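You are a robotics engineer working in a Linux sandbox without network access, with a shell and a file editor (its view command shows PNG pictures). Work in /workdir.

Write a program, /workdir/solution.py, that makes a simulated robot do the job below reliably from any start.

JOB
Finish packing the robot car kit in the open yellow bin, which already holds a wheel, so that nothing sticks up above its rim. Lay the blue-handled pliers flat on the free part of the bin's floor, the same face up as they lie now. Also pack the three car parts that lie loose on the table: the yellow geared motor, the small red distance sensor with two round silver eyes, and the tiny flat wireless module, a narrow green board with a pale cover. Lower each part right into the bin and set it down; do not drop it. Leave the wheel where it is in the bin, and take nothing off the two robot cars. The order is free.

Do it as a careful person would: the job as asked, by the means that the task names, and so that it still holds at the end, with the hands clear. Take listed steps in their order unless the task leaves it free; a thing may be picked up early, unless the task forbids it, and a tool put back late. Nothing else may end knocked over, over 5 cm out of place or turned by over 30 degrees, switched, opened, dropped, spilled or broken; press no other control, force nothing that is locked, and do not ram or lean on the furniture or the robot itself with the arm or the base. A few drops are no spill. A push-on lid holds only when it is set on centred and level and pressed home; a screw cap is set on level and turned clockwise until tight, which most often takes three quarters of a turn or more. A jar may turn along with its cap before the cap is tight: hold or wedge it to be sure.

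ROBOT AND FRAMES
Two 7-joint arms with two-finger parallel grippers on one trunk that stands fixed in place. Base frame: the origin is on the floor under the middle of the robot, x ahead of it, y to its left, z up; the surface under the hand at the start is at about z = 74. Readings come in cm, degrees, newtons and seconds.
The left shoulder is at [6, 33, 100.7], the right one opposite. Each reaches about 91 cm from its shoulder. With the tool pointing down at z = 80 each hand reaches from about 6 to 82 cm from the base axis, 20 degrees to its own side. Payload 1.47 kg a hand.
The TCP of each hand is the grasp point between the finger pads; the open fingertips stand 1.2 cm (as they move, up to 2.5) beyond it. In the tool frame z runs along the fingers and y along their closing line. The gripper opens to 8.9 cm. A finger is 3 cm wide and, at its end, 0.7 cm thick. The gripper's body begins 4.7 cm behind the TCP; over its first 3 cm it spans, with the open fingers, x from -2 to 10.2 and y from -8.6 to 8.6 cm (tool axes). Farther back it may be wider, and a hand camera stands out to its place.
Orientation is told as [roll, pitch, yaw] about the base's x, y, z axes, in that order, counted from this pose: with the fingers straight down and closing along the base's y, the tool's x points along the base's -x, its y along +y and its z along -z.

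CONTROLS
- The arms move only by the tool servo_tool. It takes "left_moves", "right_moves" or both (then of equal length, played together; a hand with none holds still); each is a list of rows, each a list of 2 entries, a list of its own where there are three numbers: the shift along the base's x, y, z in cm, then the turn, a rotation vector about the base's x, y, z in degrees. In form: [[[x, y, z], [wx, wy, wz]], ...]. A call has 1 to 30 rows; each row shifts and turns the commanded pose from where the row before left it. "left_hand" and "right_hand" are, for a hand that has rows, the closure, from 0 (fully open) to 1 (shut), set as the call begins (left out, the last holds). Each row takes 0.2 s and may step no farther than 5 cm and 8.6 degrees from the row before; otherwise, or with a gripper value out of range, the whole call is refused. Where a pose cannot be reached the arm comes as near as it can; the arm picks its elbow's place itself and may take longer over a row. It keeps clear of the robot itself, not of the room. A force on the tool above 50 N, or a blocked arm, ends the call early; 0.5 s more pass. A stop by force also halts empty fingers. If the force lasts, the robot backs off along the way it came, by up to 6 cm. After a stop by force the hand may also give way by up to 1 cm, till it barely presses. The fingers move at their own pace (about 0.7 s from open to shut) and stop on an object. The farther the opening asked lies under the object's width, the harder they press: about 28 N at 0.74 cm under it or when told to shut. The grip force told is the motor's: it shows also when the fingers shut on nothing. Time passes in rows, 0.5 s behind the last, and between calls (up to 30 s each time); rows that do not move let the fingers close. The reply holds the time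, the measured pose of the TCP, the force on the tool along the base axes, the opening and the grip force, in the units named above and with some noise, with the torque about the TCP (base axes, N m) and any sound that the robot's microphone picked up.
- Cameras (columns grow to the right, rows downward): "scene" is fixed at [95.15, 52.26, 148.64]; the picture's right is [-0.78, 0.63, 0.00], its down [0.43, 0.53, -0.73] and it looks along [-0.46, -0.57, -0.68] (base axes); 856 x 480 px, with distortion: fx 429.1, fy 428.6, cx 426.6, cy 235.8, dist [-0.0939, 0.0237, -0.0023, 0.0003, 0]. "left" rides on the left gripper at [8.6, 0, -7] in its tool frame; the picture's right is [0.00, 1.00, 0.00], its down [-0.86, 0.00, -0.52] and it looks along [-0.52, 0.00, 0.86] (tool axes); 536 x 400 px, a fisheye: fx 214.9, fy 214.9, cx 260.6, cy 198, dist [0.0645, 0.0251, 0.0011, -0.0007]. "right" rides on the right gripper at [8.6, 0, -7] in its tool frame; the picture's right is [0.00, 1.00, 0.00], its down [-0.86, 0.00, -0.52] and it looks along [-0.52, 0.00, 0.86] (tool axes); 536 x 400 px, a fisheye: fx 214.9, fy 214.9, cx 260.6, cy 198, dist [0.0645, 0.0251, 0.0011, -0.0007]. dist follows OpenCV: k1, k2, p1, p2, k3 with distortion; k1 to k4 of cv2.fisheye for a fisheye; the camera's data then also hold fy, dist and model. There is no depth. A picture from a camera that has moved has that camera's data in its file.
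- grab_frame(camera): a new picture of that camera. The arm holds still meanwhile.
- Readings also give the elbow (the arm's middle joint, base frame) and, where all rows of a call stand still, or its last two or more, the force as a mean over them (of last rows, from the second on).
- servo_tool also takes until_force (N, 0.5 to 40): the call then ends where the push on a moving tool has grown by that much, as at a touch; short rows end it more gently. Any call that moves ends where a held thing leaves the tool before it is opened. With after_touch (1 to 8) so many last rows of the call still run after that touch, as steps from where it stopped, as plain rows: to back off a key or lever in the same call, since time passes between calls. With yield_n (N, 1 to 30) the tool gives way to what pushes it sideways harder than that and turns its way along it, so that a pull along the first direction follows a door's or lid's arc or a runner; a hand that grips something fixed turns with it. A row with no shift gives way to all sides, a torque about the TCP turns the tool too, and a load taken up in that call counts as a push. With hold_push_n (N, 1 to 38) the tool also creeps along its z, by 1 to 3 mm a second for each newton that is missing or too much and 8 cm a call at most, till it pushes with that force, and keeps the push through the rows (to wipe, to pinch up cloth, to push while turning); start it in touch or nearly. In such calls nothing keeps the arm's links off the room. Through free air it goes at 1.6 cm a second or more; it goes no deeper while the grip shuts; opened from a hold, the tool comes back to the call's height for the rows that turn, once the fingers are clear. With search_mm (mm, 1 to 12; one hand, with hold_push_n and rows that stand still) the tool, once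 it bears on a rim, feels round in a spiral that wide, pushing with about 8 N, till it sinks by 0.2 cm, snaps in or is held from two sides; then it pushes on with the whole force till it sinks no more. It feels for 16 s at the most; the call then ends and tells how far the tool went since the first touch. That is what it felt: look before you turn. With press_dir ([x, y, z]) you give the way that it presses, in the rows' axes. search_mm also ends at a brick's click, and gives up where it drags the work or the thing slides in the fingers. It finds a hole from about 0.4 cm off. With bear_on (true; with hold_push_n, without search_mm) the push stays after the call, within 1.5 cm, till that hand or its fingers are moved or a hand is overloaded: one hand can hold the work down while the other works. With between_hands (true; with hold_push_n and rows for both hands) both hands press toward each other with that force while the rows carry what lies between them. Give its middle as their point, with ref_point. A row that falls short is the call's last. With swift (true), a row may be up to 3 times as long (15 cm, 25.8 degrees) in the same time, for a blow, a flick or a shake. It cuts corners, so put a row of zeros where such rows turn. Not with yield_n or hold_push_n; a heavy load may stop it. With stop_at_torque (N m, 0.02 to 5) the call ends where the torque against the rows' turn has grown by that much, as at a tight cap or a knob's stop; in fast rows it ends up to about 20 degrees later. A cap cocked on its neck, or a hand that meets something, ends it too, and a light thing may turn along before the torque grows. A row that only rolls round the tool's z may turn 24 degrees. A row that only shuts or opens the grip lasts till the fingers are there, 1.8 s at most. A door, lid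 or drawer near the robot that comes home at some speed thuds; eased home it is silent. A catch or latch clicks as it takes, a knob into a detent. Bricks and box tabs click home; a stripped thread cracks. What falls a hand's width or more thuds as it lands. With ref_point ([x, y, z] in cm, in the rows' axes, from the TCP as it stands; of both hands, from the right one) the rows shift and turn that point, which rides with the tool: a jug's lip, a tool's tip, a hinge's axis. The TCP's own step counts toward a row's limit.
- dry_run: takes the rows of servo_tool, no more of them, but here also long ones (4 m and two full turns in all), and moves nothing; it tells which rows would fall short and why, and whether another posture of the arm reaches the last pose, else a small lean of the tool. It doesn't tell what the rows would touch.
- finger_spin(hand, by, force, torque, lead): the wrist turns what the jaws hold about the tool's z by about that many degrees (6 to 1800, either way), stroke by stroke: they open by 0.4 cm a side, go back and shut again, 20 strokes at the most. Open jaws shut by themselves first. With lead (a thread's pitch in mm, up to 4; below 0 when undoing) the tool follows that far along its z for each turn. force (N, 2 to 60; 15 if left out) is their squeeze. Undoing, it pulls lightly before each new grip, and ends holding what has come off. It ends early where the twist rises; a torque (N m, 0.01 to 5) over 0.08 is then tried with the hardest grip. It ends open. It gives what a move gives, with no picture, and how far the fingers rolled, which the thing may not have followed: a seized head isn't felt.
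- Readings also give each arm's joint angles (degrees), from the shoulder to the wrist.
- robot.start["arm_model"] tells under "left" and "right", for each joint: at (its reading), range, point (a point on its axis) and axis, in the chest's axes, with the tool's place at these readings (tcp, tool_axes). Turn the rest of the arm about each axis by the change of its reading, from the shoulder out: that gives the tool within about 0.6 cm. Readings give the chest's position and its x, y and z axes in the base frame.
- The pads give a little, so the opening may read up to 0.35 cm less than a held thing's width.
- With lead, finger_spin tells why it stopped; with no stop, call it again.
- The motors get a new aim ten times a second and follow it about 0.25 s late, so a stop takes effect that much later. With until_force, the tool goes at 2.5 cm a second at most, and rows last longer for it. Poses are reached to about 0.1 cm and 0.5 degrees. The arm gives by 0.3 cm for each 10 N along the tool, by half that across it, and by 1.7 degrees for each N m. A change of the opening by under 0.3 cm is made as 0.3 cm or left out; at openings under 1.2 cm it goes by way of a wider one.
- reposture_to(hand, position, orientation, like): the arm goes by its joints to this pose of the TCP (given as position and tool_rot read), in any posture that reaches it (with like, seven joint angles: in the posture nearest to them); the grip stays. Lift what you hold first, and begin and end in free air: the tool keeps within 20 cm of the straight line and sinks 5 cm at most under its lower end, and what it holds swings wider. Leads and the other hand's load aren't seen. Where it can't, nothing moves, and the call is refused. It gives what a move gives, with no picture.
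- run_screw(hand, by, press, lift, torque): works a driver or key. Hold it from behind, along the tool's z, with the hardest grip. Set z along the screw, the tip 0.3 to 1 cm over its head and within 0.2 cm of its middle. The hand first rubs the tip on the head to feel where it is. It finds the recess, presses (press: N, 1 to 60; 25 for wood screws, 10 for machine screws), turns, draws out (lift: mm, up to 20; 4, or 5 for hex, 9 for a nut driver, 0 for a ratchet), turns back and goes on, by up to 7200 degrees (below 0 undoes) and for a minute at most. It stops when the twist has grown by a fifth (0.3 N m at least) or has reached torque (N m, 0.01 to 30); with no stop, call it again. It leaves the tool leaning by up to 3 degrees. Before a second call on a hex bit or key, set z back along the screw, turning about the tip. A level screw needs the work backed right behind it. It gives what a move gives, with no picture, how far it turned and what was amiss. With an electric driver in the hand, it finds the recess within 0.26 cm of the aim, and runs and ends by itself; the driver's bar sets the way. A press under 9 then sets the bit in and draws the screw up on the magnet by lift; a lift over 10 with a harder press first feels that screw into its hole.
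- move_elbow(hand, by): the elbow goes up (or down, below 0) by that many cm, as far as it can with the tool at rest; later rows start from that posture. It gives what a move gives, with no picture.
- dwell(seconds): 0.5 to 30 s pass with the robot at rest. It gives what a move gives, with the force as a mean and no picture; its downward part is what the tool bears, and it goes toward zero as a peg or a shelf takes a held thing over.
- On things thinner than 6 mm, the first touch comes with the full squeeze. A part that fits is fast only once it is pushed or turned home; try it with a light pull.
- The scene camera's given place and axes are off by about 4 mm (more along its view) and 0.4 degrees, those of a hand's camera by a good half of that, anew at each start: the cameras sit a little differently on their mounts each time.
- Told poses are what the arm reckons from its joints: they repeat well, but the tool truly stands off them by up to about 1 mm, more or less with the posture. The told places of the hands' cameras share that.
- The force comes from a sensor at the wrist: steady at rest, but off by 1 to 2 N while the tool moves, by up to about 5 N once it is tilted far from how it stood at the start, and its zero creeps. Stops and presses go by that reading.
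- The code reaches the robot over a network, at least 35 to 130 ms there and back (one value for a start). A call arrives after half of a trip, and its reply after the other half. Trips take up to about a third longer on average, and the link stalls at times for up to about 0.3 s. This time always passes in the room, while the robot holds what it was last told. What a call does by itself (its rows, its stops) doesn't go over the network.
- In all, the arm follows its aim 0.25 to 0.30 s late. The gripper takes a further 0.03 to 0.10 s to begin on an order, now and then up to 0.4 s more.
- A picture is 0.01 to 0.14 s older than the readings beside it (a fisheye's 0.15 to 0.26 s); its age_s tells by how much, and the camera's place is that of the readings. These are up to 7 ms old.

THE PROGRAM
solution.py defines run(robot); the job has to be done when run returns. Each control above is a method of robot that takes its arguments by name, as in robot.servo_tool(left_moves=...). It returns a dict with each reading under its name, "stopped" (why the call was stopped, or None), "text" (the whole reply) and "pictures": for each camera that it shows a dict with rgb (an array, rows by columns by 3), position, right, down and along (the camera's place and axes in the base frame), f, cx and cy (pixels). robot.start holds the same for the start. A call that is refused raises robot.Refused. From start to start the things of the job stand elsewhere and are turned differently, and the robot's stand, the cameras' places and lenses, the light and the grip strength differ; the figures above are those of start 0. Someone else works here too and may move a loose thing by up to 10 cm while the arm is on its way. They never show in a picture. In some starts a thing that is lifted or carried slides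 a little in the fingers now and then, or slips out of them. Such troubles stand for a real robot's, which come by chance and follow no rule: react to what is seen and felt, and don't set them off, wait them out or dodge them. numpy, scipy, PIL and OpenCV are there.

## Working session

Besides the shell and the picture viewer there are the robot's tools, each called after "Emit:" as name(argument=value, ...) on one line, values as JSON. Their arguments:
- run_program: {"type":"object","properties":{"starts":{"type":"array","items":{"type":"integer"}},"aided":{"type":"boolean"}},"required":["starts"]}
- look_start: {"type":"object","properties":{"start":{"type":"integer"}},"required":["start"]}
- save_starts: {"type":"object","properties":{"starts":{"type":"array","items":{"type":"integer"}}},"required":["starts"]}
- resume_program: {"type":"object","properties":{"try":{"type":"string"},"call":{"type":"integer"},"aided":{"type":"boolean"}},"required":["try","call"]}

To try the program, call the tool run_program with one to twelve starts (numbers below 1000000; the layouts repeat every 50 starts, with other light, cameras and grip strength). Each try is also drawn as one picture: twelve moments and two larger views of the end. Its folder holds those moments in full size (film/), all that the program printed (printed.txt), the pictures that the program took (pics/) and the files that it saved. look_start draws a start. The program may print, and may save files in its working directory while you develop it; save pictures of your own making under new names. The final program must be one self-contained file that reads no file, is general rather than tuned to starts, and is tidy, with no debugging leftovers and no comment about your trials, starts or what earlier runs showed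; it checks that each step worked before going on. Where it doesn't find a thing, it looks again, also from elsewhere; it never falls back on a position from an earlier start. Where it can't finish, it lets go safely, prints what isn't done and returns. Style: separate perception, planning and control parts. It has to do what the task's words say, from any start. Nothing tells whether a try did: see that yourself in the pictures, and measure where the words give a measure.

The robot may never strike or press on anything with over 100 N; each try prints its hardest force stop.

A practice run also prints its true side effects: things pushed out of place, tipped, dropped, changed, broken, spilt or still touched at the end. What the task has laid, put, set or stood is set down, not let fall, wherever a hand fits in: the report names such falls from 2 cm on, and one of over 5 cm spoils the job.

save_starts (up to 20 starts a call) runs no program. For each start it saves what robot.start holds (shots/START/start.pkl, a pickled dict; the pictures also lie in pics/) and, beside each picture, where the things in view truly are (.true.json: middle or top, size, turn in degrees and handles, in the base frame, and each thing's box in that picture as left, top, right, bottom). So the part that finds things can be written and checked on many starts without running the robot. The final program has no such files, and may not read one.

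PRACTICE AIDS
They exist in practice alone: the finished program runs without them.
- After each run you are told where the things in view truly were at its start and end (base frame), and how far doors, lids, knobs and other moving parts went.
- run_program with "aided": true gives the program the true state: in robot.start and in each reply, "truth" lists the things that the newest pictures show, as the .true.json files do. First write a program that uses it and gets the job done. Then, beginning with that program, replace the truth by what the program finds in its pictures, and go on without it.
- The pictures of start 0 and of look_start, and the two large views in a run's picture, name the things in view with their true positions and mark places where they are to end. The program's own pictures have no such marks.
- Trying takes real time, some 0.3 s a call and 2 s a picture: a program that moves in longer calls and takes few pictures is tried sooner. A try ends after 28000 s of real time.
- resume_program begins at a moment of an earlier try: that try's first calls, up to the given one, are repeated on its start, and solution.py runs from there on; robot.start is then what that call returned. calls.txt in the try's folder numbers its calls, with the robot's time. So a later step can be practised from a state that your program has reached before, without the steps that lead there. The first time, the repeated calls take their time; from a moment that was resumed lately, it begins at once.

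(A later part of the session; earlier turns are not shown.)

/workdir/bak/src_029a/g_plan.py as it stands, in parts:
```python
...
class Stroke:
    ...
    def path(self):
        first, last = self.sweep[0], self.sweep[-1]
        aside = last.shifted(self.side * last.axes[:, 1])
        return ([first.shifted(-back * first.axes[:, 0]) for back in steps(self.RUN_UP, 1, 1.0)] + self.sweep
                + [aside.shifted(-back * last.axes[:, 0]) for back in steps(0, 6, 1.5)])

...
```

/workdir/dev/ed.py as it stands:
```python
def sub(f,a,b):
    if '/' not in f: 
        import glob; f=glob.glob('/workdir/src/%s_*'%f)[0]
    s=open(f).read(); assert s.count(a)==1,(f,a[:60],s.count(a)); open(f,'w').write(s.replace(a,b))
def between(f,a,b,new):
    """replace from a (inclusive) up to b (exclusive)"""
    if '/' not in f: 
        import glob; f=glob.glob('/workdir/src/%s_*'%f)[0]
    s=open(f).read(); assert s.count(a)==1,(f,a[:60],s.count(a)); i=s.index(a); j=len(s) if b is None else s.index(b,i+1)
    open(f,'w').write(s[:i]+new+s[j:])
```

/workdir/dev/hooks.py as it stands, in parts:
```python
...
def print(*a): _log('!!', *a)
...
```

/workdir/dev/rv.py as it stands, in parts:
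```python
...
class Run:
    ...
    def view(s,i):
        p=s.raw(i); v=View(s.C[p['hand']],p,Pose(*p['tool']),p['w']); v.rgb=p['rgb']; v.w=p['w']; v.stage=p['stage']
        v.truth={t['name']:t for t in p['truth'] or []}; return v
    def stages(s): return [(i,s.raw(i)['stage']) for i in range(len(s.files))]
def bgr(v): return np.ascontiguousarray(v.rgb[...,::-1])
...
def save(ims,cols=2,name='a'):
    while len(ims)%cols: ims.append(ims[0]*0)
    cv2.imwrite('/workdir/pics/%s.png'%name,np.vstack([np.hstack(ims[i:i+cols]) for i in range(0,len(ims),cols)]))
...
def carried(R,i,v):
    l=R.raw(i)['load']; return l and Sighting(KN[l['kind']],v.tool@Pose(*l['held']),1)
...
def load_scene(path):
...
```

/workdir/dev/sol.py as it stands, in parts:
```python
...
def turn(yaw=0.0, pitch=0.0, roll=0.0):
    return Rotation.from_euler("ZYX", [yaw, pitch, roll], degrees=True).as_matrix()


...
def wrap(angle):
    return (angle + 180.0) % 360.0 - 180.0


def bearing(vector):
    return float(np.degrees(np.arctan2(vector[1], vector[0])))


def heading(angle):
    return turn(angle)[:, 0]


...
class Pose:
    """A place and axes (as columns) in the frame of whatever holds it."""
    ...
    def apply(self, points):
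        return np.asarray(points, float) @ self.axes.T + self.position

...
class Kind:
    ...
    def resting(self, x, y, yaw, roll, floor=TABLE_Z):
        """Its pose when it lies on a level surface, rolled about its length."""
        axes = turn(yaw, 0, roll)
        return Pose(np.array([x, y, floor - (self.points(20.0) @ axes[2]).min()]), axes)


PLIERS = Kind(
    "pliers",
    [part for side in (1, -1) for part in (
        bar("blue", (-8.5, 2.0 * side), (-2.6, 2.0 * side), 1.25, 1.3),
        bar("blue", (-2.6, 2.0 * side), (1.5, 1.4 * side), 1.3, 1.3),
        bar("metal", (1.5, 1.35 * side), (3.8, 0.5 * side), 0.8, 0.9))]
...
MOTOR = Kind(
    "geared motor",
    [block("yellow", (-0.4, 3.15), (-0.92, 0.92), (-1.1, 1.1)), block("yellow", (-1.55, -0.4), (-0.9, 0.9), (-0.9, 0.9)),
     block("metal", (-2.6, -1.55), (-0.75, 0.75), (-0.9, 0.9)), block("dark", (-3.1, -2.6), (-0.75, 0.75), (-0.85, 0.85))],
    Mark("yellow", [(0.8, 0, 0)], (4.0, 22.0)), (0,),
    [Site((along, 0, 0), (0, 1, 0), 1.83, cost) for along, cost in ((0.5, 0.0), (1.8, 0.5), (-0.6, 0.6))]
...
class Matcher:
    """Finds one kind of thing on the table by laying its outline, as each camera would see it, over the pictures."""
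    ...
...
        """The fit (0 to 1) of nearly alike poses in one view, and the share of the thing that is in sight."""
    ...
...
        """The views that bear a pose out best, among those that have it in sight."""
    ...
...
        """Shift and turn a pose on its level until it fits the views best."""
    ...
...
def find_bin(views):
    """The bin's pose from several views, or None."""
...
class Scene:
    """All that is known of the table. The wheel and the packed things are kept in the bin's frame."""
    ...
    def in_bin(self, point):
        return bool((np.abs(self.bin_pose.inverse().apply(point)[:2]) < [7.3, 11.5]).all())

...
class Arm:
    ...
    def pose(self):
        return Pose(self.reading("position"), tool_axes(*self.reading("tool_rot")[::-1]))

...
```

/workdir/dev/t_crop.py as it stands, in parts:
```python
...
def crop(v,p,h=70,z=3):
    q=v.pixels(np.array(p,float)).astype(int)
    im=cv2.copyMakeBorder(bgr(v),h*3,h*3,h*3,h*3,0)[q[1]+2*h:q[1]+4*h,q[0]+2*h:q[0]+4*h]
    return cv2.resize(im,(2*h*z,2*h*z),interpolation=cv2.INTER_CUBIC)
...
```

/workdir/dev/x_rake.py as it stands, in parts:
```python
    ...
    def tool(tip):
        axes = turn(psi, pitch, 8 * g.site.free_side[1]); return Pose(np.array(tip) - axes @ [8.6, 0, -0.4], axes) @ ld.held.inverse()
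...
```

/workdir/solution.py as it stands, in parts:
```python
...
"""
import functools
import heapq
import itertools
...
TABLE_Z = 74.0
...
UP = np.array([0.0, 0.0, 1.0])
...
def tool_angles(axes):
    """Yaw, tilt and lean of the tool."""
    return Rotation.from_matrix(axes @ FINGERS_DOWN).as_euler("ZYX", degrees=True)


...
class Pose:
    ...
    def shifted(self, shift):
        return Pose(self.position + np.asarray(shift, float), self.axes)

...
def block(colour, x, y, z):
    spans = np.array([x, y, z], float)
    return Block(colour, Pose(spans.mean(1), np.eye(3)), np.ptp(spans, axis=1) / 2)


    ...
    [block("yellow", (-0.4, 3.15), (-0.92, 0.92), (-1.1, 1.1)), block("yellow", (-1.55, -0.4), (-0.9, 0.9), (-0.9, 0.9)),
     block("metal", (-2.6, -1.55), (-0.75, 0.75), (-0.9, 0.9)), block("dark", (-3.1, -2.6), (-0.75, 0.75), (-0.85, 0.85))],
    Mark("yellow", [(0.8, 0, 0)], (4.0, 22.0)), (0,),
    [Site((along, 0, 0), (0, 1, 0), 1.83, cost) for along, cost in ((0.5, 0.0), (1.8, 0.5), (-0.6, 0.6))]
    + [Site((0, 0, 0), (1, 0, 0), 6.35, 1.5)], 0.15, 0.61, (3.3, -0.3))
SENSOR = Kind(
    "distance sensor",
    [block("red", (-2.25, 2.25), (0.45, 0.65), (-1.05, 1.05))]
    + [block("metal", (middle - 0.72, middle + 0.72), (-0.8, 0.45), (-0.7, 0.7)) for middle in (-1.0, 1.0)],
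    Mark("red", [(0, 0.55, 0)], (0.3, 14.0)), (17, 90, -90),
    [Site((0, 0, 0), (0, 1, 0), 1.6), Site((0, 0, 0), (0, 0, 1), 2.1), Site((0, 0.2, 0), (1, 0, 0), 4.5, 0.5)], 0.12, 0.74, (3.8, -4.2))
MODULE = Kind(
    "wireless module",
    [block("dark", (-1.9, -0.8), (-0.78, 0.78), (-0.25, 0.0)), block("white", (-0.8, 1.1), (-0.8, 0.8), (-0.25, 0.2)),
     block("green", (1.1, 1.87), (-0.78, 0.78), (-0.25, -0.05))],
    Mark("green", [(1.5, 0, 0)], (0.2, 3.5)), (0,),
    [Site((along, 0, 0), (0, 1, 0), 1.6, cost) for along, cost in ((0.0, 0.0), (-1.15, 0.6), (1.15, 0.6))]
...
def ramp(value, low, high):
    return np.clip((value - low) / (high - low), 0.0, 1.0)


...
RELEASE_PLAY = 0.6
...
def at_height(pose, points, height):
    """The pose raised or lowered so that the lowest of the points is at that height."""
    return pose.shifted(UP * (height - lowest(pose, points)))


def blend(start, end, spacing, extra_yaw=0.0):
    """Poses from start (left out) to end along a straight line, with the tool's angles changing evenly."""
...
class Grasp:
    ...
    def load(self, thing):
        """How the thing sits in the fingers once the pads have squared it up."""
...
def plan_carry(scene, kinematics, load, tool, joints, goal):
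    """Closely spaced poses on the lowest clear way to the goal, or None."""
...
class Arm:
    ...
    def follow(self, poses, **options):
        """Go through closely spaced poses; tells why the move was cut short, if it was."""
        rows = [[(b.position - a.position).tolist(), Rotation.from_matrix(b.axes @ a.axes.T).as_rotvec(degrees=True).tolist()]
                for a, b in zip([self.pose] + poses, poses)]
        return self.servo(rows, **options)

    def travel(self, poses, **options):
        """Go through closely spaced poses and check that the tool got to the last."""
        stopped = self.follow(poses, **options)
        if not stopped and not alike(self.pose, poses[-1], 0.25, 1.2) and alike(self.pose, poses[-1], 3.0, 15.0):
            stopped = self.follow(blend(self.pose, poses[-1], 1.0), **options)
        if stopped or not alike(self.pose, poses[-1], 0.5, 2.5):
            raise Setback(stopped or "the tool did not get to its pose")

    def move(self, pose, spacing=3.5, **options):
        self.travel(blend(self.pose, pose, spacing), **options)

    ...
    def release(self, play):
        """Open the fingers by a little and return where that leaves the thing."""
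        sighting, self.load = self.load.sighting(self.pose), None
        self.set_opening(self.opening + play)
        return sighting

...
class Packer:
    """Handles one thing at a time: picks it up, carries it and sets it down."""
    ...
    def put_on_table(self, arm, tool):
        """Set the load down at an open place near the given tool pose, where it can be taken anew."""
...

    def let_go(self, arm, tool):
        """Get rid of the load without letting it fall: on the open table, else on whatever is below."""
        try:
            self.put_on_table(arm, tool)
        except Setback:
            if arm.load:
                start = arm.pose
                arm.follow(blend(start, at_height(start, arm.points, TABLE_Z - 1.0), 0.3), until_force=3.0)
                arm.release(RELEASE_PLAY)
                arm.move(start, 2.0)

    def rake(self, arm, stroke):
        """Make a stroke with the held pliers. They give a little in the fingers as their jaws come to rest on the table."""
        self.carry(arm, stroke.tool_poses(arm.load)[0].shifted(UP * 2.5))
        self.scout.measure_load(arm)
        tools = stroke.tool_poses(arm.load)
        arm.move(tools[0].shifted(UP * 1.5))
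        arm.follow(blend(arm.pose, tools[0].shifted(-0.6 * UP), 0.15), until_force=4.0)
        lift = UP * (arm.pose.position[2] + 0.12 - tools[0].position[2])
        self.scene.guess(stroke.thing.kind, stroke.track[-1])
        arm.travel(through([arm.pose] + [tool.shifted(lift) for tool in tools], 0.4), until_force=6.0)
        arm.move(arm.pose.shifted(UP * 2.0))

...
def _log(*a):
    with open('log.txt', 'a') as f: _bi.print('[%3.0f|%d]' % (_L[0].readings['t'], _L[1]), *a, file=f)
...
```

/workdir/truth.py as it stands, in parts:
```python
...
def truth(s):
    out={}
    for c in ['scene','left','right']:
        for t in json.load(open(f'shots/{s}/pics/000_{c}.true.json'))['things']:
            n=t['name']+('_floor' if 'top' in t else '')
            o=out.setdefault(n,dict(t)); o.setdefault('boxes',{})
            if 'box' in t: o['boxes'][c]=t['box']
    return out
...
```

```bash
cd /workdir && cat src/d_match.py src/c_view.py; ls runs | tr '\n' ' '
```

```text
def ramp(value, low, high):
    return np.clip((value - low) / (high - low), 0.0, 1.0)


def likeness(name, colour):
    """How well colours (light, red minus green, blue minus green; logs, relative to the ground) fit a name."""
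    light, red, blue = colour[..., 0], colour[..., 1], colour[..., 2]
    if name == "blue":
        return ramp(blue - red, 0.12, 0.55) * ramp(blue, 0.05, 0.2)
    if name == "yellow":
        return ramp(-blue, 0.3, 1.1) * ramp(red, 0.6, 0.4)
    if name == "red":
        return ramp(red, 0.08, 0.45) * ramp(blue, -0.45, -0.2)
    if name == "green":
        return ramp(-red, 0.04, 0.35) * ramp(blue, 0.05, -0.08) * ramp(light, 0.0, -0.3)
    grey = ramp(np.maximum(np.abs(red), np.abs(blue)), 0.45, 0.12)
    if name == "dark":
        return ramp(light, -0.1, -0.7) * (0.3 + 0.7 * grey)
    if name == "metal":
        return grey
    if name == "white":
        return grey * ramp(light, -0.2, 0.2)
    return grey * ramp(light, -0.6, -0.1)


@dataclass
class Sighting:
    """Where a thing is and how well the pictures bear that out; a score of 0 stands for a mere guess."""
    kind: Kind
    pose: Pose
    score: float


class Matcher:
    """Finds one kind of thing on the table by laying its outline, as each camera would see it, over the pictures."""
    LEVEL = TABLE_Z
    WITNESSES = 2
    WEIGHTS = {"rim": 2.0, "halo": 0.7, "metal": 0.7}

    def __init__(self, kind):
        self.kind = kind
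        self.outlines = {}

    def layers(self, view):
        return view.layers

    def fit(self, name, colour, bare):
        """How well colours, and whether they are the bare table's, suit the part of the outline with that name."""
        if name == "halo":
            return 0.12 + 0.88 * bare
        if name == "rim":
            return (1 - likeness(self.kind.mark.colour, colour)) * likeness("pale", colour)
        return likeness(name, colour) * (1 - 0.9 * bare)

    def outline(self, direction):
        """The points seen along a direction in the thing's frame, by colour, with a rim and a halo around them."""
        key = tuple(np.round(6 * direction / np.linalg.norm(direction)).astype(int))
        if key not in self.outlines:
            self.outlines[key] = self.cast(np.array(key) / np.linalg.norm(key) + [1e-4, 2e-4, 3e-4])
        return self.outlines[key]

    def cast(self, direction):
        kind = self.kind
        first = np.array([1.0, 0, 0]) - direction * direction[0]
        first /= np.linalg.norm(first)
        plane = np.array([first, np.cross(direction, first)])
        spans = np.abs(kind.points(20.0) @ plane.T).max(0) + 1.8
        across = [steps(-span, span, kind.grain) for span in spans]
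        origins = lattice(*across) @ plane
        depths = []
        for part in kind.blocks:
            start, run = part.pose.inverse().apply(origins), direction @ part.pose.axes
            ends = np.array([(-part.half - start) / run, (part.half - start) / run])
            enter, leave = ends.min(0).max(1), ends.max(0).min(1)
            depths.append(np.where(enter < leave, enter, np.inf))
        depth, colours = np.min(depths, axis=0), np.array([part.colour for part in kind.blocks])[np.argmin(depths, axis=0)]
        hit = np.isfinite(depth)
        apart, nearest = ndimage.distance_transform_edt(~hit.reshape(len(across[0]), -1), kind.grain, return_indices=True)
        apart, depth = apart.ravel(), depth.reshape(apart.shape)[tuple(nearest)].ravel()
        surface = origins + depth[:, None] * direction
        groups = {"rim": surface[~hit & (apart < 3.1 * kind.grain)], "halo": surface[apart > 1.3][apart[apart > 1.3] < 1.7][::3]}
        groups.update({name: surface[hit & (colours == name)] for name in sorted(set(colours[hit]))})
        return {name: points for name, points in groups.items() if len(points) > 3}

    def scores(self, view, poses, thinning=1):
        """The fit (0 to 1) of nearly alike poses in one view, and the share of the thing that is in sight."""
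        groups = self.outline((poses[0].position - view.pose.position) @ poses[0].axes)
        groups = {name: points[::thinning if len(points) > 12 * thinning else 1] for name, points in groups.items()}
        points = np.vstack(list(groups.values())) @ np.array([pose.axes.T for pose in poses])
        values = sample(self.layers(view), view.pixels(points + np.array([pose.position for pose in poses])[:, None]))
        ends = np.cumsum([len(group) for group in groups.values()])
        parts = dict(zip(groups, np.split(values, ends[:-1], axis=1)))
        grey = (parts["rim"][..., 3] > 0.99) * (likeness("metal", parts["rim"]) + 0.01) + 1e-6
        ground = np.average(parts["rim"][..., 0], axis=1, weights=grey)
        total = np.full(len(poses), 0.0 if self.kind.mark.colour in groups else -3.0)
        weights = [self.WEIGHTS.get(name, 1.0) for name in parts]
        for (name, part), weight in zip(parts.items(), weights):
            fit = self.fit(name, part[..., :3] - np.outer(ground, [1, 0, 0])[:, None], np.maximum(part[..., 3] - 1, 0))
            seen = part[..., 3] > 0.99
            total += weight * np.log(((fit * seen).sum(1) + 0.3) / (seen.sum(1) + 1.0))
        in_sight = (values[:, ends[1]:, 3] > 0.99).mean(1)
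        return np.exp(total / sum(weights)) * ramp(in_sight, 0.1, 0.55), in_sight

    def seeds(self, view):
        """Where patches like the thing's mark are seen."""
        mask = (self.fit(self.kind.mark.colour, self.layers(view), 0.0) > 0.45) & view.visible & (view.rays[..., 2] < -0.3)
        count, labels, stats, _ = cv2.connectedComponentsWithStats(mask.astype(np.uint8))
        if count < 2:
            return []
        places = view.ground(mask, self.LEVEL - TABLE_Z - self.kind.points(20.0)[:, 2].min())
        sizes = stats[1:, cv2.CC_STAT_AREA]
        middles = np.array([np.bincount(labels[mask], axis)[1:] for axis in places.T]).T / sizes[:, None]
        ranges = np.linalg.norm(middles - view.pose.position, axis=1)
        areas = sizes * (ranges / view.camera.focal[0]) ** 2
        return middles[(areas > self.kind.mark.area[0]) & (areas < self.kind.mark.area[1]) & (ranges < 48) & (sizes > 5)]

    def guess(self, view, seed):
        """The best coarse pose in each way of lying that puts the thing's mark on the seed."""
        kind = self.kind
        shifts = lattice(*[np.array([-2.5, 0, 2.5]) * kind.grain] * 2, [0])
        found = []
        for roll in kind.rolls:
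            level = kind.resting(0, 0, 0, roll, self.LEVEL)
            best = (0.0, None)
            for yaw in range(0, 360, 10 if kind is PLIERS else 20):
                axes = turn(yaw) @ level.axes
                poses = [Pose((seed - axes @ key + shift) * [1, 1, 0] + level.position, axes)
                         for key in self.kind.mark.points for shift in shifts]
                scores = self.scores(view, poses, thinning=5)[0]
                if scores.max() > best[0]:
                    best = (scores.max(), poses[int(np.argmax(scores))])
            found.append(Sighting(kind, best[1], best[0]))
        return found

    def best_views(self, views, pose):
        """The views that bear a pose out best, among those that have it in sight."""
        rated = []
        for view in views:
            if np.linalg.norm(view.pose.position - pose.position) < 50:
                (score,), (seen,) = self.scores(view, [pose], thinning=2)
                if seen > 0.55:
                    rated.append((score * (0.7 + 0.3 * seen), view))
        return [view for _, view in sorted(rated, key=lambda item: -item[0])[:self.WITNESSES]]

    def refine(self, views, pose):
        """Shift and turn a pose on its level until it fits the views best."""
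        moves = lattice([0, -1, 1], [0, -1, 1], [0, -1, 1])
        swing = np.degrees(1.5 / self.kind.points(20.0)[:, 0].max())
        for step in (0.3, 0.15, 0.07, 0.03):
            for _ in range(6):
                poses = [Pose(pose.position + [x, y, 0], turn(swing * yaw) @ pose.axes) for x, y, yaw in moves * step]
                scores = np.mean([self.scores(view, poses)[0] for view in views], axis=0)
                pose = poses[int(np.argmax(scores))]
                if np.argmax(scores) == 0:
                    break
        return Sighting(self.kind, pose, float(scores.max()))

    def search(self, views, allowed, hints=()):
        """Sightings at allowed places, best first. Hinted poses are tried even where the thing's mark does not show."""
        guesses = [guess for view in views for seed in self.seeds(view) if allowed(seed)
                   for guess in self.guess(view, seed) if guess.score > 0.3]
        guesses += [Sighting(self.kind, pose, 1.0) for pose in hints]
        found, tried = [], []
        for guess in sorted(guesses, key=lambda item: -item.score):
            if len(tried) >= 12 + len(hints) or any(alike(guess.pose, other) for other in tried):
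                continue
            tried.append(guess.pose)
            chosen = self.best_views(views, guess.pose)
            if len(chosen) >= min(len(views), self.WITNESSES - 1):
                found.append(self.refine(chosen, guess.pose))
        return sorted(found, key=lambda item: -item.score)


class ShadeMatcher(Matcher):
    """Suggests where the module may lie in deep shade: only its pattern of dark, pale and dark stands out there.

    Other things show that pattern too, so more views have to agree on a pose.
    """
    WITNESSES = 4

    def __init__(self):
        blocks = [replace(part, colour="pale" if part.colour == "white" else "dark") for part in MODULE.blocks]
        super().__init__(replace(MODULE, blocks=blocks, mark=Mark("dark", [(-1.35, 0, 0)], (0.4, 4.0))))

    def layers(self, view):
        return view.evenly_lit

    def hints(self, views, allowed):
        poses = [sighting.pose for sighting in self.search(views, allowed)[:4]]
        return poses + [Pose(pose.position, turn(180) @ pose.axes) for pose in poses]


class BinMatcher(Matcher):
    """Finds a thing on the bin's yellow floor. The motor's own yellow is only a little brighter and stronger."""
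    LEVEL = TABLE_Z + FLOOR_HEIGHT
    WEIGHTS = {"rim": 1.5, "halo": 0.0, "yellow": 2.5}

    def layers(self, view):
        return view.evenly_lit

    def fit(self, name, colour, bare):
        """In the bin's shade all colours are weaker, and those of small parts blur into yellow."""
        light, red, blue = colour[..., 0], colour[..., 1], colour[..., 2]
        if name == "rim":
            return ramp(-blue, 0.2, 0.5) * (ramp(-blue, 1.2, 0.9) if self.kind is MOTOR else 1)
        if name == "yellow":
            return ramp(-blue, 0.9, 1.2) * ramp(light, -0.2, 0.05)
        if name == "blue":
            return ramp(blue - red, -0.1, 0.3)
        if name == "green":
            return ramp(red, 0.08, -0.08) * ramp(blue, 0.0, -0.2)
        if name == "red":
            return ramp(red, 0.13, 0.25) * ramp(blue, -0.65, -0.4)
        if name == "dark":
            return ramp(light, 0.05, -0.3) * ramp(blue, -0.7, -0.4)
        return ramp(blue, -0.6, -0.3) * ramp(blue - red, 0.2, 0.05) * ramp(light, -1.0 if name == "metal" else -0.2, 0.0)

# ======================================================================================================
# Perception
# ======================================================================================================

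def sample(image, pixels):
    """Bilinear values of an image at any array of pixel places."""
    flat = np.ascontiguousarray(pixels, np.float32).reshape(-1, 2)
    count = len(flat)
    grid = np.zeros((-(-count // 1024) * 1024, 2), np.float32)
    grid[:count] = flat
    values = cv2.remap(image, grid.reshape(-1, 1024, 2), None, cv2.INTER_LINEAR, borderMode=cv2.BORDER_CONSTANT)
    return values.reshape((-1,) + image.shape[2:])[:count].reshape(pixels.shape[:-1] + image.shape[2:])


def disc(radius):
    return (np.hypot(*np.mgrid[-radius:radius + 1, -radius:radius + 1]) < radius + 0.5).astype(np.uint8)


class Camera:
    """A hand's fisheye camera: its lens and its mount in the tool frame."""

    def __init__(self, picture, tool):
        self.focal = np.array([picture["f"], picture["fy"]])
        self.centre = np.array([picture["cx"], picture["cy"]])
        self.lens = np.array(picture["dist"], float)
        self.mount = tool.inverse() @ self.told_pose(picture)
        height, width = picture["rgb"].shape[:2]
        self.size = (height, width)
        across = (np.stack(np.meshgrid(np.arange(width), np.arange(height)), -1) - self.centre) / self.focal
        bent = np.linalg.norm(across, axis=-1) + 1e-9
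        table = np.linspace(0, 1.6, 400)
        angle = np.interp(bent, self.bend(table), table)
        self.rays = np.dstack([across * (np.sin(angle) / bent)[..., None], np.cos(angle)])
        self.usable = (bent < 1.2) & (across[..., 1] < 0.57)

    @staticmethod
    def told_pose(picture):
        return Pose(np.array(picture["position"], float),
                    np.array([picture["right"], picture["down"], picture["along"]], float).T)

    def bend(self, angle):
        return angle * np.polyval(np.r_[self.lens[::-1], 1.0], angle * angle)

    def pixels(self, local):
        """Pixel places of points given in the camera's frame."""
        radius = np.hypot(local[..., 0], local[..., 1]) + 1e-9
        scale = self.bend(np.minimum(np.arctan2(radius, local[..., 2]), 1.6)) / radius
        return local[..., :2] * scale[..., None] * self.focal + self.centre

    def tool_pixels(self, points, offset=0.0):
        return self.pixels(self.mount.inverse().apply(points) - offset)

    def calibrate(self, pictures):
        """Find how far the camera sits off its told place, from the outline of the open fingertips."""
        brightest = np.max([picture["rgb"] for picture in pictures], axis=0).mean(2).astype(np.float32)
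        bright = cv2.GaussianBlur(np.minimum(brightest, np.percentile(brightest[self.usable], 15)), (0, 0), 0.8)
        tip, inner = tip_reach(FULL_OPENING), FULL_OPENING / 2
        edges = [([1.5, inner + 0.2, tip], [1.5, inner + 0.6, tip]),
                 ([-1.2, inner, tip - 0.1], [1.0, inner, tip - 0.1]),
                 ([-1.5, inner, tip - 2.4], [-1.5, inner, tip - 0.6])]
        points, normals = [], []
        for side, (a, b) in itertools.product((1, -1), edges):
            line = np.linspace(a, b, 8) * [1, side, 1]
            run = np.gradient(self.tool_pixels(line), axis=0)
            points.append(line)
            normals.append(side * run[:, ::-1] * [1, -1] / np.linalg.norm(run, axis=1, keepdims=True))
        points, normals = np.vstack(points), np.vstack(normals)

        def contrast(offsets, reach):
            pixels = self.tool_pixels(points, offsets[..., None, :])
            return (sample(bright, pixels + reach * normals) - sample(bright, pixels - reach * normals)).mean(-1)

        offset = np.zeros(3)
        for span, reach in ((0.8, 2.0), (0.16, 1.2), (0.04, 1.2)):
            offsets = offset + lattice(*[np.linspace(-span, span, 17)] * 3)
            offset = offsets[np.argmax(contrast(offsets, reach))]
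        self.mount = self.mount.shifted(self.mount.axes @ offset)


class View:
    """One picture with its camera's pose, its colours relative to the table's and its bare-table mask."""

    def __init__(self, camera, picture, tool, opening):
        self.camera = camera
        self.tool = tool
        self.pose = Pose(tool.apply(camera.mount.position), camera.told_pose(picture).axes)
        self.rays = (camera.rays @ self.pose.axes.T).astype(np.float32)
        self.fingers = self.covered([camera.tool_pixels(part) for part in finger_parts(opening)], 1)
        self.visible = camera.usable & ~self.fingers
        logs = np.log(cv2.GaussianBlur(picture["rgb"].astype(np.float32), (0, 0), 0.6) + 10.0)
        light = logs @ np.float32([0.3, 0.5, 0.2])
        colour = np.dstack([light, logs[..., 0] - logs[..., 1], logs[..., 2] - logs[..., 1]])
        slope = np.hypot(*np.gradient(cv2.GaussianBlur(light, (0, 0), 0.9)))
        table = self.table_pixels(colour, slope)
        self.colour = colour - np.median(colour[table], axis=0)
        self.bare = self.bare_table(slope, table)
        self.layers = np.dstack([self.colour, self.visible * (1 + self.bare)]).astype(np.float32)

    def covered(self, outlines, margin):
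        """The mask of the hulls of sets of pixel places, widened by a margin."""
        mask = np.zeros(self.camera.size, np.uint8)
        for outline in outlines:
            cv2.fillConvexPoly(mask, cv2.convexHull(outline.round().astype(np.int32)), 1)
        return cv2.dilate(mask, disc(margin)) > 0

    def patch(self, sighting, margin):
        return self.covered([self.pixels(sighting.pose.apply(sighting.kind.points(20.0)))], margin)

    def table_pixels(self, colour, slope):
        """The bright, smooth and nearly grey pixels below the horizon: mostly the table's top."""
        grey = self.visible & (self.rays[..., 2] < -0.3) & (np.abs(colour[..., 1:]).max(2) < 0.3)
        if grey.sum() < 500:
            return self.visible
        lit = grey & (colour[..., 0] > np.percentile(colour[grey][:, 0], 90) - 0.35)
        return lit & (slope <= np.percentile(slope[lit], 80))

    def bare_table(self, slope, table):
        """Large grey regions without edges or lines; soft shadows count as table."""
        light = self.colour[..., 0]
        tint = np.abs(cv2.GaussianBlur(self.colour, (0, 0), 1.2)[..., 1:]).max(2)
        detail = np.abs(cv2.GaussianBlur(light, (0, 0), 0.8) - cv2.GaussianBlur(light, (0, 0), 1.6))
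        smooth = detail < max(0.008, 5.0 * np.median(detail[table])) * (1 - np.minimum(light, 0))
        plain = self.visible & smooth & (slope < 0.045) & (tint < 0.08) & (light > -1.2)
        plain = cv2.morphologyEx(plain.astype(np.uint8), cv2.MORPH_OPEN, np.ones((3, 3), np.uint8))
        count, labels, stats, _ = cv2.connectedComponentsWithStats(plain, connectivity=4)
        area = stats[:, cv2.CC_STAT_AREA]
        level = np.bincount(labels.ravel(), light.ravel(), count) / np.maximum(area, 1)
        keep = (area > 500) & (level > -0.6)
        keep[0] = False
        return keep[labels]

    def evenly_lit(self):
        """The layers with each pixel's light taken against that of its neighbourhood."""
        light = self.colour[..., 0]
        ground = cv2.medianBlur(np.clip(200 + 60 * light, 0, 255).astype(np.uint8), 31).astype(np.float32)
        return np.dstack([1.3 * (light - (cv2.GaussianBlur(ground, (0, 0), 2) - 200) / 60), self.layers[..., 1:]])

    def pixels(self, points):
        return self.camera.pixels((points - self.pose.position) @ self.pose.axes)

    def ground(self, mask, height=0.0):
        """Where the rays of the masked pixels meet the level that high above the table."""
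        rays = self.rays[mask]
        length = (TABLE_Z + height - self.pose.position[2]) / np.minimum(rays[:, 2], -1e-3)
        return self.pose.position + rays * length[:, None]

002_start0 003_start0 004_start0 005_start1 005_start15 005_start2 005_start7 006_start7 007_start0 008_start0 009_start1 010_start0 010_start12 010_start13 010_start14 010_start16 010_start17 010_start18 010_start3 010_start4 010_start6 010_start8 011_start0 012_start0 013_start0 014_start3 014_start4 014_start5 014_start6 014_start8 014_start9 015_start3 016_start10 016_start11 016_start12 016_start13 016_start14 016_start16 016_start17 017_start1 017_start15 017_start18 017_start19 017_start2 017_start3 017_start7 018_start1 019_start7 020_start7 021_start50 021_start51 021_start52 021_start54 021_start55 021_start56 021_start58 021_start59 021_start61 021_start63 021_start65 021_start68 022_start1 022_start15 022_start51 022_start65 023_start1 023_start15 024_start1 024_start15 024_start51 024_start57 024_start65 024_start7 025_start1 025_start15 026_start1 026_start15 026_start7 027_start101 027_start115 027_start51 027_start57 027_start65 028_start51 028_start57 028_start65 029_start101 029_start2 030_start103 030_start105 030_start106 030_start107 030_start110 030_start112 030_start114 030_start115 030_start116 030_start117 030_start118 030_start119 031_start115 032_start101 032_start115 032_start116 033_start20 033_start21 033_start22 033_start23 033_start24 033_start25 033_start26 033_start27 
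```

```bash
cd /workdir && grep -h "held #" runs/0{21,27,28,29,30,32}_*/log.txt | grep err | sed 's/.*err //' | tr -d '[]' | awk '{d=sqrt($1*$1+$2*$2+$3*$3); printf "%.1f\n", d}' | sort -n | uniq -c | tr '\n' ';'; echo; grep -H "held #" runs/0{21,27,28,29,30,32}_*/log.txt | grep err | awk '{s=$0; sub(/.*err /,"",s); gsub(/[\[\]]/,"",s); split(s,a," "); d=sqrt(a[1]^2+a[2]^2+a[3]^2); if (d>0.7) print $0}' | cut -c6-150
```

```text
      7 0.0;     45 0.1;     50 0.2;     25 0.3;      7 0.4;      3 0.5;      3 0.6;      2 0.7;      1 0.8;
030_start115/log.txt:[199|93]   held #23 w 1.39 err [ 0.14 -0.01 -0.76] 2 tilt 13/11
030_start115/log.txt:[226|103]   held #24 w 1.39 err [ 0.08 -0.01 -0.72] 2 tilt 12/11
032_start116/log.txt:[476|212]   held #44 w 1.55 err [ 0.41  0.52 -0.31] 180 tilt 21/110
```

```bash
cd /workdir && cat > dev/t_load.py <<'E'
from rv import *
import sys
def true(v,kind):
    t=v.truth.get(kind.name)
    if t is None: return None
    x,y=t['centre'][:2]
    if kind is PLIERS:
        p=np.array([x,y,0])+0.78*heading(t['yaw']+90); x,y=p[:2]
    return np.array([x,y,t['centre'][2]])
for name in sys.argv[1:]:
    R=Run(name)
    for i,s in R.stages():
        if s!='stow': continue
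        v=R.view(i); c=carried(R,i,v); t=true(v,c.kind)
        out=''
        for M in (Matcher,BinMatcher):
            m=M(c.kind); s0=m.scores(v,[c.pose]); f=m.refine([v],c.pose)
            out+=' | %.2f(%.2f)->%.2f d %s %3.0f'%(s0[0][0],s0[1][0],f.score,(f.pose.position-c.pose.position)[:2],wrap(bearing(f.pose.axes[:,0])-bearing(c.pose.axes[:,0])))
        print(name[4:],c.kind.name[:4],'true d',None if t is None else (t-c.pose.position),out)
E
cd dev && python t_load.py 030_start103 030_start105 030_start106 030_start110 030_start112 030_start114 | sort -k2,2
```

```text
start103 dist true d [-0.2  -0.11  0.23]  | 0.32(0.91)->0.58 d [0.6  0.19] -11 | 0.74(0.91)->0.85 d [ 0.07 -0.11]   0
start105 dist true d [ 0.55 -0.31 -0.02]  | 0.26(0.80)->0.45 d [0.26 0.6 ] -11 | 0.38(0.80)->0.74 d [ 0.75 -0.48]   1
start106 dist true d [0.09 0.11 0.19]  | 0.26(0.73)->0.40 d [-0.11  0.6 ] -13 | 0.66(0.73)->0.72 d [0.37 0.04]  -2
start110 dist true d [-0.29 -0.05  0.3 ]  | 0.34(0.84)->0.43 d [-0.15 -0.3 ]  11 | 0.37(0.84)->0.82 d [-0.75 -0.16]   2
start112 dist true d [-0.12  0.01  0.17]  | 0.20(0.84)->0.43 d [-0.36  0.8 ] -15 | 0.69(0.84)->0.88 d [-0.32  0.25]  -3
start114 dist true d [-0.18 -0.06  0.16]  | 0.25(0.76)->0.45 d [-0.41 -0.55]  13 | 0.52(0.76)->0.71 d [-0.6  -0.19]   3
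start103 gear true d [-0.05  0.07 -0.05]  | 0.38(0.89)->0.45 d [-0.08 -0.18]  -1 | 0.56(0.89)->0.71 d [-0.08  0.18]  -1
start105 gear true d [-0.07 -0.   -0.06]  | 0.37(0.86)->0.46 d [-0.15 -0.16]  -1 | 0.28(0.86)->0.63 d [-0.3   0.29]  -1
start106 gear true d [ 0.11  0.01 -0.08]  | 0.45(0.83)->0.48 d [-0.3  0. ]   0 | 0.44(0.83)->0.71 d [ 0.34 -0.15]  -5
start110 gear true d [-0.01 -0.02 -0.04]  | 0.47(0.85)->0.51 d [-0.18  0.06]  -2 | 0.55(0.85)->0.71 d [0.42 0.07]   1
start112 gear true d [-0.29  0.04 -0.06]  | 0.29(0.83)->0.35 d [-0.12  0.41]  -5 | 0.73(0.83)->0.74 d [ 0.   -0.04]   0
start114 gear true d [-0.11  0.05 -0.02]  | 0.28(0.88)->0.32 d [0.04 0.18] -11 | 0.75(0.88)->0.82 d [-0.03  0.14]  -4
start103 plie true d [0.09 0.19 0.1 ]  | 0.43(0.86)->0.49 d [0.   0.33]   2 | 0.71(0.86)->0.72 d [0.   0.07]   1
start105 plie true d [0.13 0.1  0.08]  | 0.45(0.86)->0.48 d [0.   0.18]   4 | 0.67(0.86)->0.71 d [ 0.18 -0.45]   1
start106 plie true d [ 0.09 -0.12 -0.12]  | 0.40(0.77)->0.44 d [-0.6   0.15]   2 | 0.72(0.77)->0.74 d [ 0.   -0.08]   1
start110 plie true d [0.07 0.07 0.04]  | 0.44(0.84)->0.47 d [-0.45 -0.15]  -7 | 0.73(0.84)->0.75 d [ 0.   -0.12]   0
start112 plie true d [ 0.1 -0.  -0.2]  | 0.41(0.75)->0.44 d [-0.52  0.38]   3 | 0.71(0.75)->0.71 d [0.07 0.01]  -0
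start114 plie true d [ 0.05 -0.04 -0.15]  | 0.39(0.84)->0.42 d [-0.23 -0.57]   1 | 0.76(0.84)->0.78 d [0.1  0.12]   0
start103 wire true d [-0.01  0.04  0.04]  | 0.17(0.86)->0.59 d [-0.38 -0.67]  23 | 0.69(0.86)->0.77 d [-0.1   0.18]  -4
start105 wire true d [-0.03  0.01 -0.01]  | 0.11(0.91)->0.54 d [-0.45 -0.52]   7 | 0.81(0.91)->0.84 d [0.  0.1]  -1
start106 wire true d [ 0.3  -0.2   0.02]  | 0.37(1.00)->0.38 d [ 0.07 -0.06]   5 | 0.56(1.00)->0.78 d [ 0.45 -0.23]  11
start110 wire true d [0.11 0.05 0.04]  | 0.45(0.88)->0.58 d [-0.18 -0.6 ]  -7 | 0.63(0.88)->0.66 d [0.   0.04] -17
start112 wire true d [ 0.46 -0.13 -0.16]  | 0.18(0.94)->0.43 d [-0.03 -1.01]  11 | 0.36(0.94)->0.82 d [ 0.57 -0.34]  12
start114 wire true d [-0.12  0.14  0.19]  | 0.10(0.93)->0.65 d [-0.64 -0.41] -26 | 0.81(0.93)->0.87 d [-0.15  0.08]  -3
```

```bash
cd /workdir && cat runs/033_start25/printed.txt | tail -20 | cut -c1-250; cat dev/t_crop.py; cat > dev/t_25.py <<'E'
from rv import *
from t_crop import crop
R=Run('033_start25'); print([ (i,s) for i,s in R.stages() if i>=28])
sc,K,tools,joints,loads=load_scene('033_start25/scene149.gz')
p=sc.loose[MOTOR].pose; print(p.position,bearing(p.axes[:,0]))
M=Matcher(MOTOR)
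ims=[]
for i in (30,33,36,37,40,43):
    v=R.view(i); f=M.search([v],lambda q:np.linalg.norm(q-p.position)<16)
    print(i,v.stage,[(round(s.score,2),s.pose.position,round(bearing(s.pose.axes[:,0]))) for s in f[:2]])
    ims.append(bgr(v))
save(ims,3)
E
cd dev && python t_25.py
```

```text
from rv import *
def crop(v,p,h=70,z=3):
    q=v.pixels(np.array(p,float)).astype(int)
    im=cv2.copyMakeBorder(bgr(v),h*3,h*3,h*3,h*3,0)[q[1]+2*h:q[1]+4*h,q[0]+2*h:q[0]+4*h]
    return cv2.resize(im,(2*h*z,2*h*z),interpolation=cv2.INTER_CUBIC)
if __name__=='__main__':
    ims=[]
    R=Run('021_start51')
    for i in (20,23,26): ims.append(crop(R.view(i),[79.6,14.2,78]))
    R=Run('021_start65'); I=[i for i,s in R.stages() if s=='plan']
    for i in (I[0],I[2],I[3]): ims.append(crop(R.view(i),[81.4,11.9,78]))
    save(ims,3)
[(28, 'stow'), (29, 'confirm'), (30, 'plan'), (31, 'plan'), (32, 'plan'), (33, 'plan'), (34, 'plan'), (35, 'plan'), (36, 'close_in'), (37, 'plan'), (38, 'plan'), (39, 'plan'), (40, 'plan'), (41, 'plan'), (42, 'plan'), (43, 'close_in'), (44, 'stow'), (45, 'confirm'), (46, 'close_in'), (47, 'stow'), (48, 'confirm')]
[ 37.83 -18.46  75.1 ] 151.81488864098824
30 plan [(0.64, array([ 36.19, -17.13,  75.1 ]), -18)]
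33 plan [(0.62, array([ 38.14, -18.01,  75.1 ]), 151)]
36 close_in [(0.74, array([ 37.84, -18.47,  75.1 ]), 152)]
37 plan [(0.65, array([ 36.1 , -17.22,  75.1 ]), -24)]
40 plan [(0.64, array([ 38.15, -18.04,  75.1 ]), 151)]
43 close_in [(0.71, array([ 37.83, -18.38,  75.1 ]), 151), (0.39, array([45.  , -6.35, 75.1 ]), -54)]
```

```bash
cd /workdir/dev && cat > t_25.py <<'E'
from rv import *
from t_crop import crop
R=Run('033_start25'); M=Matcher(MOTOR)
ims=[]
for i in (30,31,33,36,37,43):
    v=R.view(i); c=crop(v,[37,-18,75],50,4); ims.append(c)
    for p in (MOTOR.resting(36.2,-17.15,-20,0),MOTOR.resting(37.84,-18.45,152,0)):
        f=M.refine([v],p); print(i,'%.2f'%f.score,f.pose.position[:2],round(bearing(f.pose.axes[:,0])),end=' | ')
    print()
save(ims,3)
E
python t_25.py
```

```text
30 0.64 [ 35.97 -17.07] -27 | 30 0.66 [ 38.21 -18.12] 151 | 
31 0.67 [ 36.06 -17.23] -22 | 31 0.67 [ 38.18 -18.19] 152 | 
33 0.60 [ 35.37 -16.92] -4 | 33 0.62 [ 38.14 -18.  ] 151 | 
36 0.68 [ 35.59 -17.37] -24 | 36 0.74 [ 37.84 -18.48] 152 | 
37 0.65 [ 36.1  -17.23] -24 | 37 0.62 [ 38.22 -18.15] 151 | 
43 0.67 [ 36.2  -17.19] -38 | 43 0.71 [ 37.81 -18.38] 152 | 
```

View /workdir/pics/a.png

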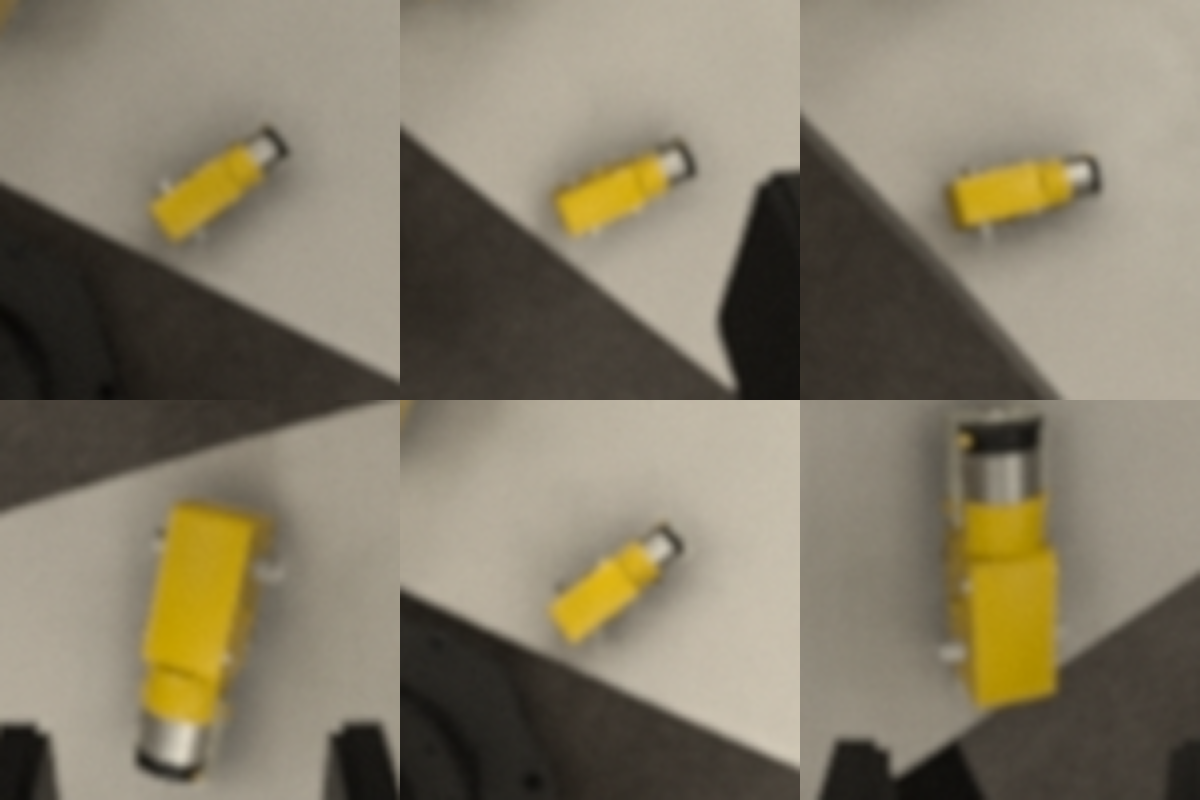

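```bash
cd /workdir/dev && cat > t_mot.py <<'E'
from rv import *
import sys
def variant(col):
    return Matcher(replace(MOTOR,blocks=[replace(b,colour=col if b.colour=='metal' else b.colour) for b in MOTOR.blocks]))
Ms=[Matcher(MOTOR),variant('pale')]
for name in sys.argv[1:]:
    R=Run(name); S=R.stages(); sv=[R.view(i) for i,s in S if s=='survey']; b=find_bin(sv); sc=Scene(b,np.zeros(2))
    out=name
    for M in Ms:
        f=M.search(sv,lambda p:not sc.in_bin(p)); t=f[0]
        rv_=Pose(t.pose.apply([1.8,0,0]),turn(180)@t.pose.axes)
        r=M.refine(M.best_views(sv,rv_),rv_)
        o=[s.score for s in f if np.linalg.norm(s.pose.position-t.pose.position)>4]
        out+=' | %.2f %s %4.0f rev %.2f other %.2f'%(t.score,t.pose.position[:2].round(1),bearing(t.pose.axes[:,0]),r.score,max(o+[0]))
        for i,s in S:
            if s=='close_in':
                v=R.view(i)
                if np.linalg.norm(v.tool.position-t.pose.position)<11:
                    a=M.refine([v],t.pose); c=M.refine([v],rv_); out+=' c %.2f/%.2f'%(a.score,c.score)
    print(out,flush=True)
E
(python t_mot.py 033_start2{0,1,2,3,4,5,6,7} 032_start101 029_start2 > /tmp/m1.txt &  python t_mot.py 030_start1{03,05,06,07,10,12,14,16,17,18,19} > /tmp/m2.txt; wait); cat /tmp/m1.txt /tmp/m2.txt
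```

```text
033_start20 | 0.72 [65.4  4.5]  170 rev 0.31 other 0.53 c 0.79/0.59 | 0.70 [65.4  4.4]  167 rev 0.31 other 0.44 c 0.79/0.57
033_start21 | 0.72 [ 36.7 -29. ]  -75 rev 0.29 other 0.53 c 0.82/0.28 | 0.71 [ 36.7 -29. ]  -75 rev 0.30 other 0.42 c 0.77/0.28
033_start22 | 0.75 [ 46.8 -16.1]  -63 rev 0.30 other 0.52 c 0.88/0.32 | 0.74 [ 46.7 -16.2]  -62 rev 0.30 other 0.43 c 0.87/0.32
033_start23 | 0.78 [ 41.1 -34.5]   26 rev 0.29 other 0.52 c 0.83/0.33 | 0.77 [ 41.1 -34.5]   26 rev 0.30 other 0.44 c 0.81/0.33
033_start24 | 0.76 [ 27.  -21.8]    4 rev 0.27 other 0.53 c 0.81/0.41 | 0.73 [ 27.  -21.8]    4 rev 0.28 other 0.44 c 0.75/0.38
033_start25 | 0.71 [ 36.4 -17.5]  -22 rev 0.67 other 0.50 c 0.68/0.74 c 0.66/0.71 | 0.70 [ 36.5 -17.5]  -23 rev 0.67 other 0.43 c 0.65/0.75 c 0.64/0.70
033_start26 | 0.73 [ 42. -12.]   -1 rev 0.28 other 0.54 c 0.83/0.29 | 0.72 [ 42. -12.]   -1 rev 0.29 other 0.44 c 0.81/0.29
033_start27 | 0.73 [52.5 -6.3]  166 rev 0.47 other 0.52 c 0.84/0.32 | 0.69 [52.5 -6.1]  168 rev 0.44 other 0.45 c 0.82/0.29
032_start101 | 0.78 [ 37.5 -11.5] -113 rev 0.34 other 0.53 c 0.80/0.33 | 0.77 [ 37.4 -11.5] -114 rev 0.33 other 0.44 c 0.79/0.33
029_start2 | 0.78 [ 54.2 -30.2]   23 rev 0.29 other 0.53 c 0.79/0.32 | 0.76 [ 54.2 -30.2]   24 rev 0.30 other 0.45 c 0.77/0.32
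030_start103 | 0.78 [ 57.6 -22.3]  -88 rev 0.33 other 0.55 c 0.87/0.31 | 0.77 [ 57.6 -22.3]  -88 rev 0.33 other 0.44 c 0.87/0.30
030_start105 | 0.78 [ 47.4 -36.5]  -54 rev 0.30 other 0.52 c 0.87/0.31 | 0.77 [ 47.4 -36.5]  -54 rev 0.30 other 0.43 c 0.85/0.30
030_start106 | 0.75 [ 43.3 -24. ] -148 rev 0.38 other 0.54 c 0.80/0.34 | 0.73 [ 43.3 -24. ] -148 rev 0.44 other 0.41 c 0.78/0.34
030_start107 | 0.75 [ 35.2 -17.1]   37 rev 0.29 other 0.54 c 0.87/0.31 | 0.75 [ 35.2 -17.1]   38 rev 0.33 other 0.42 c 0.86/0.31
030_start110 | 0.76 [ 35.9 -11.6]  -54 rev 0.30 other 0.54 c 0.81/0.27 | 0.75 [ 35.9 -11.6]  -54 rev 0.31 other 0.46 c 0.78/0.27
030_start112 | 0.73 [ 37.5 -13. ]    0 rev 0.31 other 0.54 c 0.87/0.27 | 0.72 [ 37.5 -13. ]    0 rev 0.31 other 0.39 c 0.82/0.27
030_start114 | 0.73 [ 57.6 -25.7]  -70 rev 0.48 other 0.52 c 0.83/0.29 | 0.72 [ 57.6 -25.7]  -70 rev 0.49 other 0.44 c 0.82/0.29
030_start116 | 0.73 [ 36.9 -13.2]   92 rev 0.35 other 0.55 c 0.80/0.46 c 0.20/0.18 | 0.72 [ 36.9 -13.2]   93 rev 0.35 other 0.44 c 0.79/0.43 c 0.23/0.22
030_start117 | 0.75 [42.5 -2.2]  -36 rev 0.29 other 0.51 c 0.83/0.31 | 0.74 [42.4 -2.2]  -35 rev 0.30 other 0.43 c 0.82/0.31
030_start118 | 0.75 [43.9 -4.7]  -30 rev 0.30 other 0.53 c 0.84/0.30 | 0.76 [43.9 -4.6]  -32 rev 0.30 other 0.43 c 0.82/0.30
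030_start119 | 0.78 [ 41.6 -40.3]  -16 rev 0.31 other 0.56 c 0.86/0.32 | 0.75 [ 41.7 -40.4]  -14 rev 0.31 other 0.45 c 0.81/0.31
```

```bash
cd /workdir && cat > /tmp/e.py <<'E'
import sys; sys.path.insert(0,'/workdir/dev')
from ed import *
sub('bb','block("metal", (-2.6, -1.55)','block("pale", (-2.6, -1.55)')
sub('bb','0.15, 0.61, (3.3, -0.3)','0.15, 0.58, (3.3, -0.3)')
sub('d','ramp(light, -1.0 if name == "metal" else -0.2, 0.0)','ramp(light, -0.2 if name == "white" else -1.0, 0.0)')
between('h','    def let_go(','    def rake(','''    def let_go(self, arm, tool):
        """Get rid of the load without letting it fall: on the open table, turned as it lay or as it is held now,
        else on whatever is below."""
        turned = turn(tool_angles(arm.pose.axes)[0] - tool_angles(tool.axes)[0]) @ tool.axes
        for near in (tool, Pose(arm.pose.position, turned)):
            if arm.load:
                with contextlib.suppress(Setback):
                    self.put_on_table(arm, near)
        if arm.load:
            start = arm.pose
            arm.follow(blend(start, at_height(start, arm.points, TABLE_Z - 1.0), 0.3), until_force=3.0)
            arm.release(RELEASE_PLAY)
            arm.move(start, 2.0)

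''')
sub('a','import functools\n','import contextlib\nimport functools\n')
E
python /tmp/e.py && cat try.sh build.sh && cat > dev/inject.py <<'E'


# ---------------- DEV INJECTION ----------------
import os as _os
_S = int(_os.getcwd().split('start')[-1])
_INJ = {150: (MODULE, 'lift'), 153: (PLIERS, 'lift'), 154: (MOTOR, 'carry'), 155: (PLIERS, 'over'), 156: (SENSOR, 'over'), 158: (MODULE, 'carry'), 159: (PLIERS, 'wheel'), 160: (PLIERS, 'carry')}.get(_S)
_DONE = [False]
def _drop(arm):
    _DONE[0] = True; _log('!! INJECT slip at', arm.pose.position)
    r = arm.link.robot
    r.servo_tool(**{arm.name + '_moves': [arm.STILL] * 3, arm.name + '_hand': float(1 - (arm.opening + 1.2) / 8.9)})
    r.servo_tool(**{arm.name + '_moves': [arm.STILL] * 2, arm.name + '_hand': 1.0})
_carry = Packer.carry
def _icarry(self, arm, goal):
    if _INJ and not _DONE[0] and arm.load.kind is _INJ[0]:
        if _INJ[1] == 'lift': _drop(arm)
        if _INJ[1] == 'carry':
            poses = plan_carry(self.scene, arm.kinematics, arm.load, arm.pose, arm.joints, goal)
            arm.travel(poses[:len(poses) // 2]); _drop(arm); arm.travel(poses[len(poses) // 2:])
    _carry(self, arm, goal)
    if _INJ and not _DONE[0] and arm.load.kind is _INJ[0]:
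        if _INJ[1] == 'over': _drop(arm)
        if _INJ[1] == 'wheel':
            arm.move(arm.pose.shifted([1.8, 0, 0])); arm.follow(blend(arm.pose, arm.pose.shifted(-UP * 15), 0.4), until_force=3.0)
            _drop(arm); p = arm.pose; l = arm.load; arm.load = None; arm.move(p.shifted(UP * 14), 1.0); arm.load = l
Packer.carry = _icarry
E
./try.sh && cat dev/inject.py >> solution.py
```

```text
#!/bin/bash
cd /workdir; ./build.sh; cat dev/sol.py dev/hooks.py > solution.py; python3 -c "import solution"
#!/bin/bash
cd /workdir; export LC_ALL=C; cat src/[a-z]*_*.py > ${1:-dev/sol.py}
```

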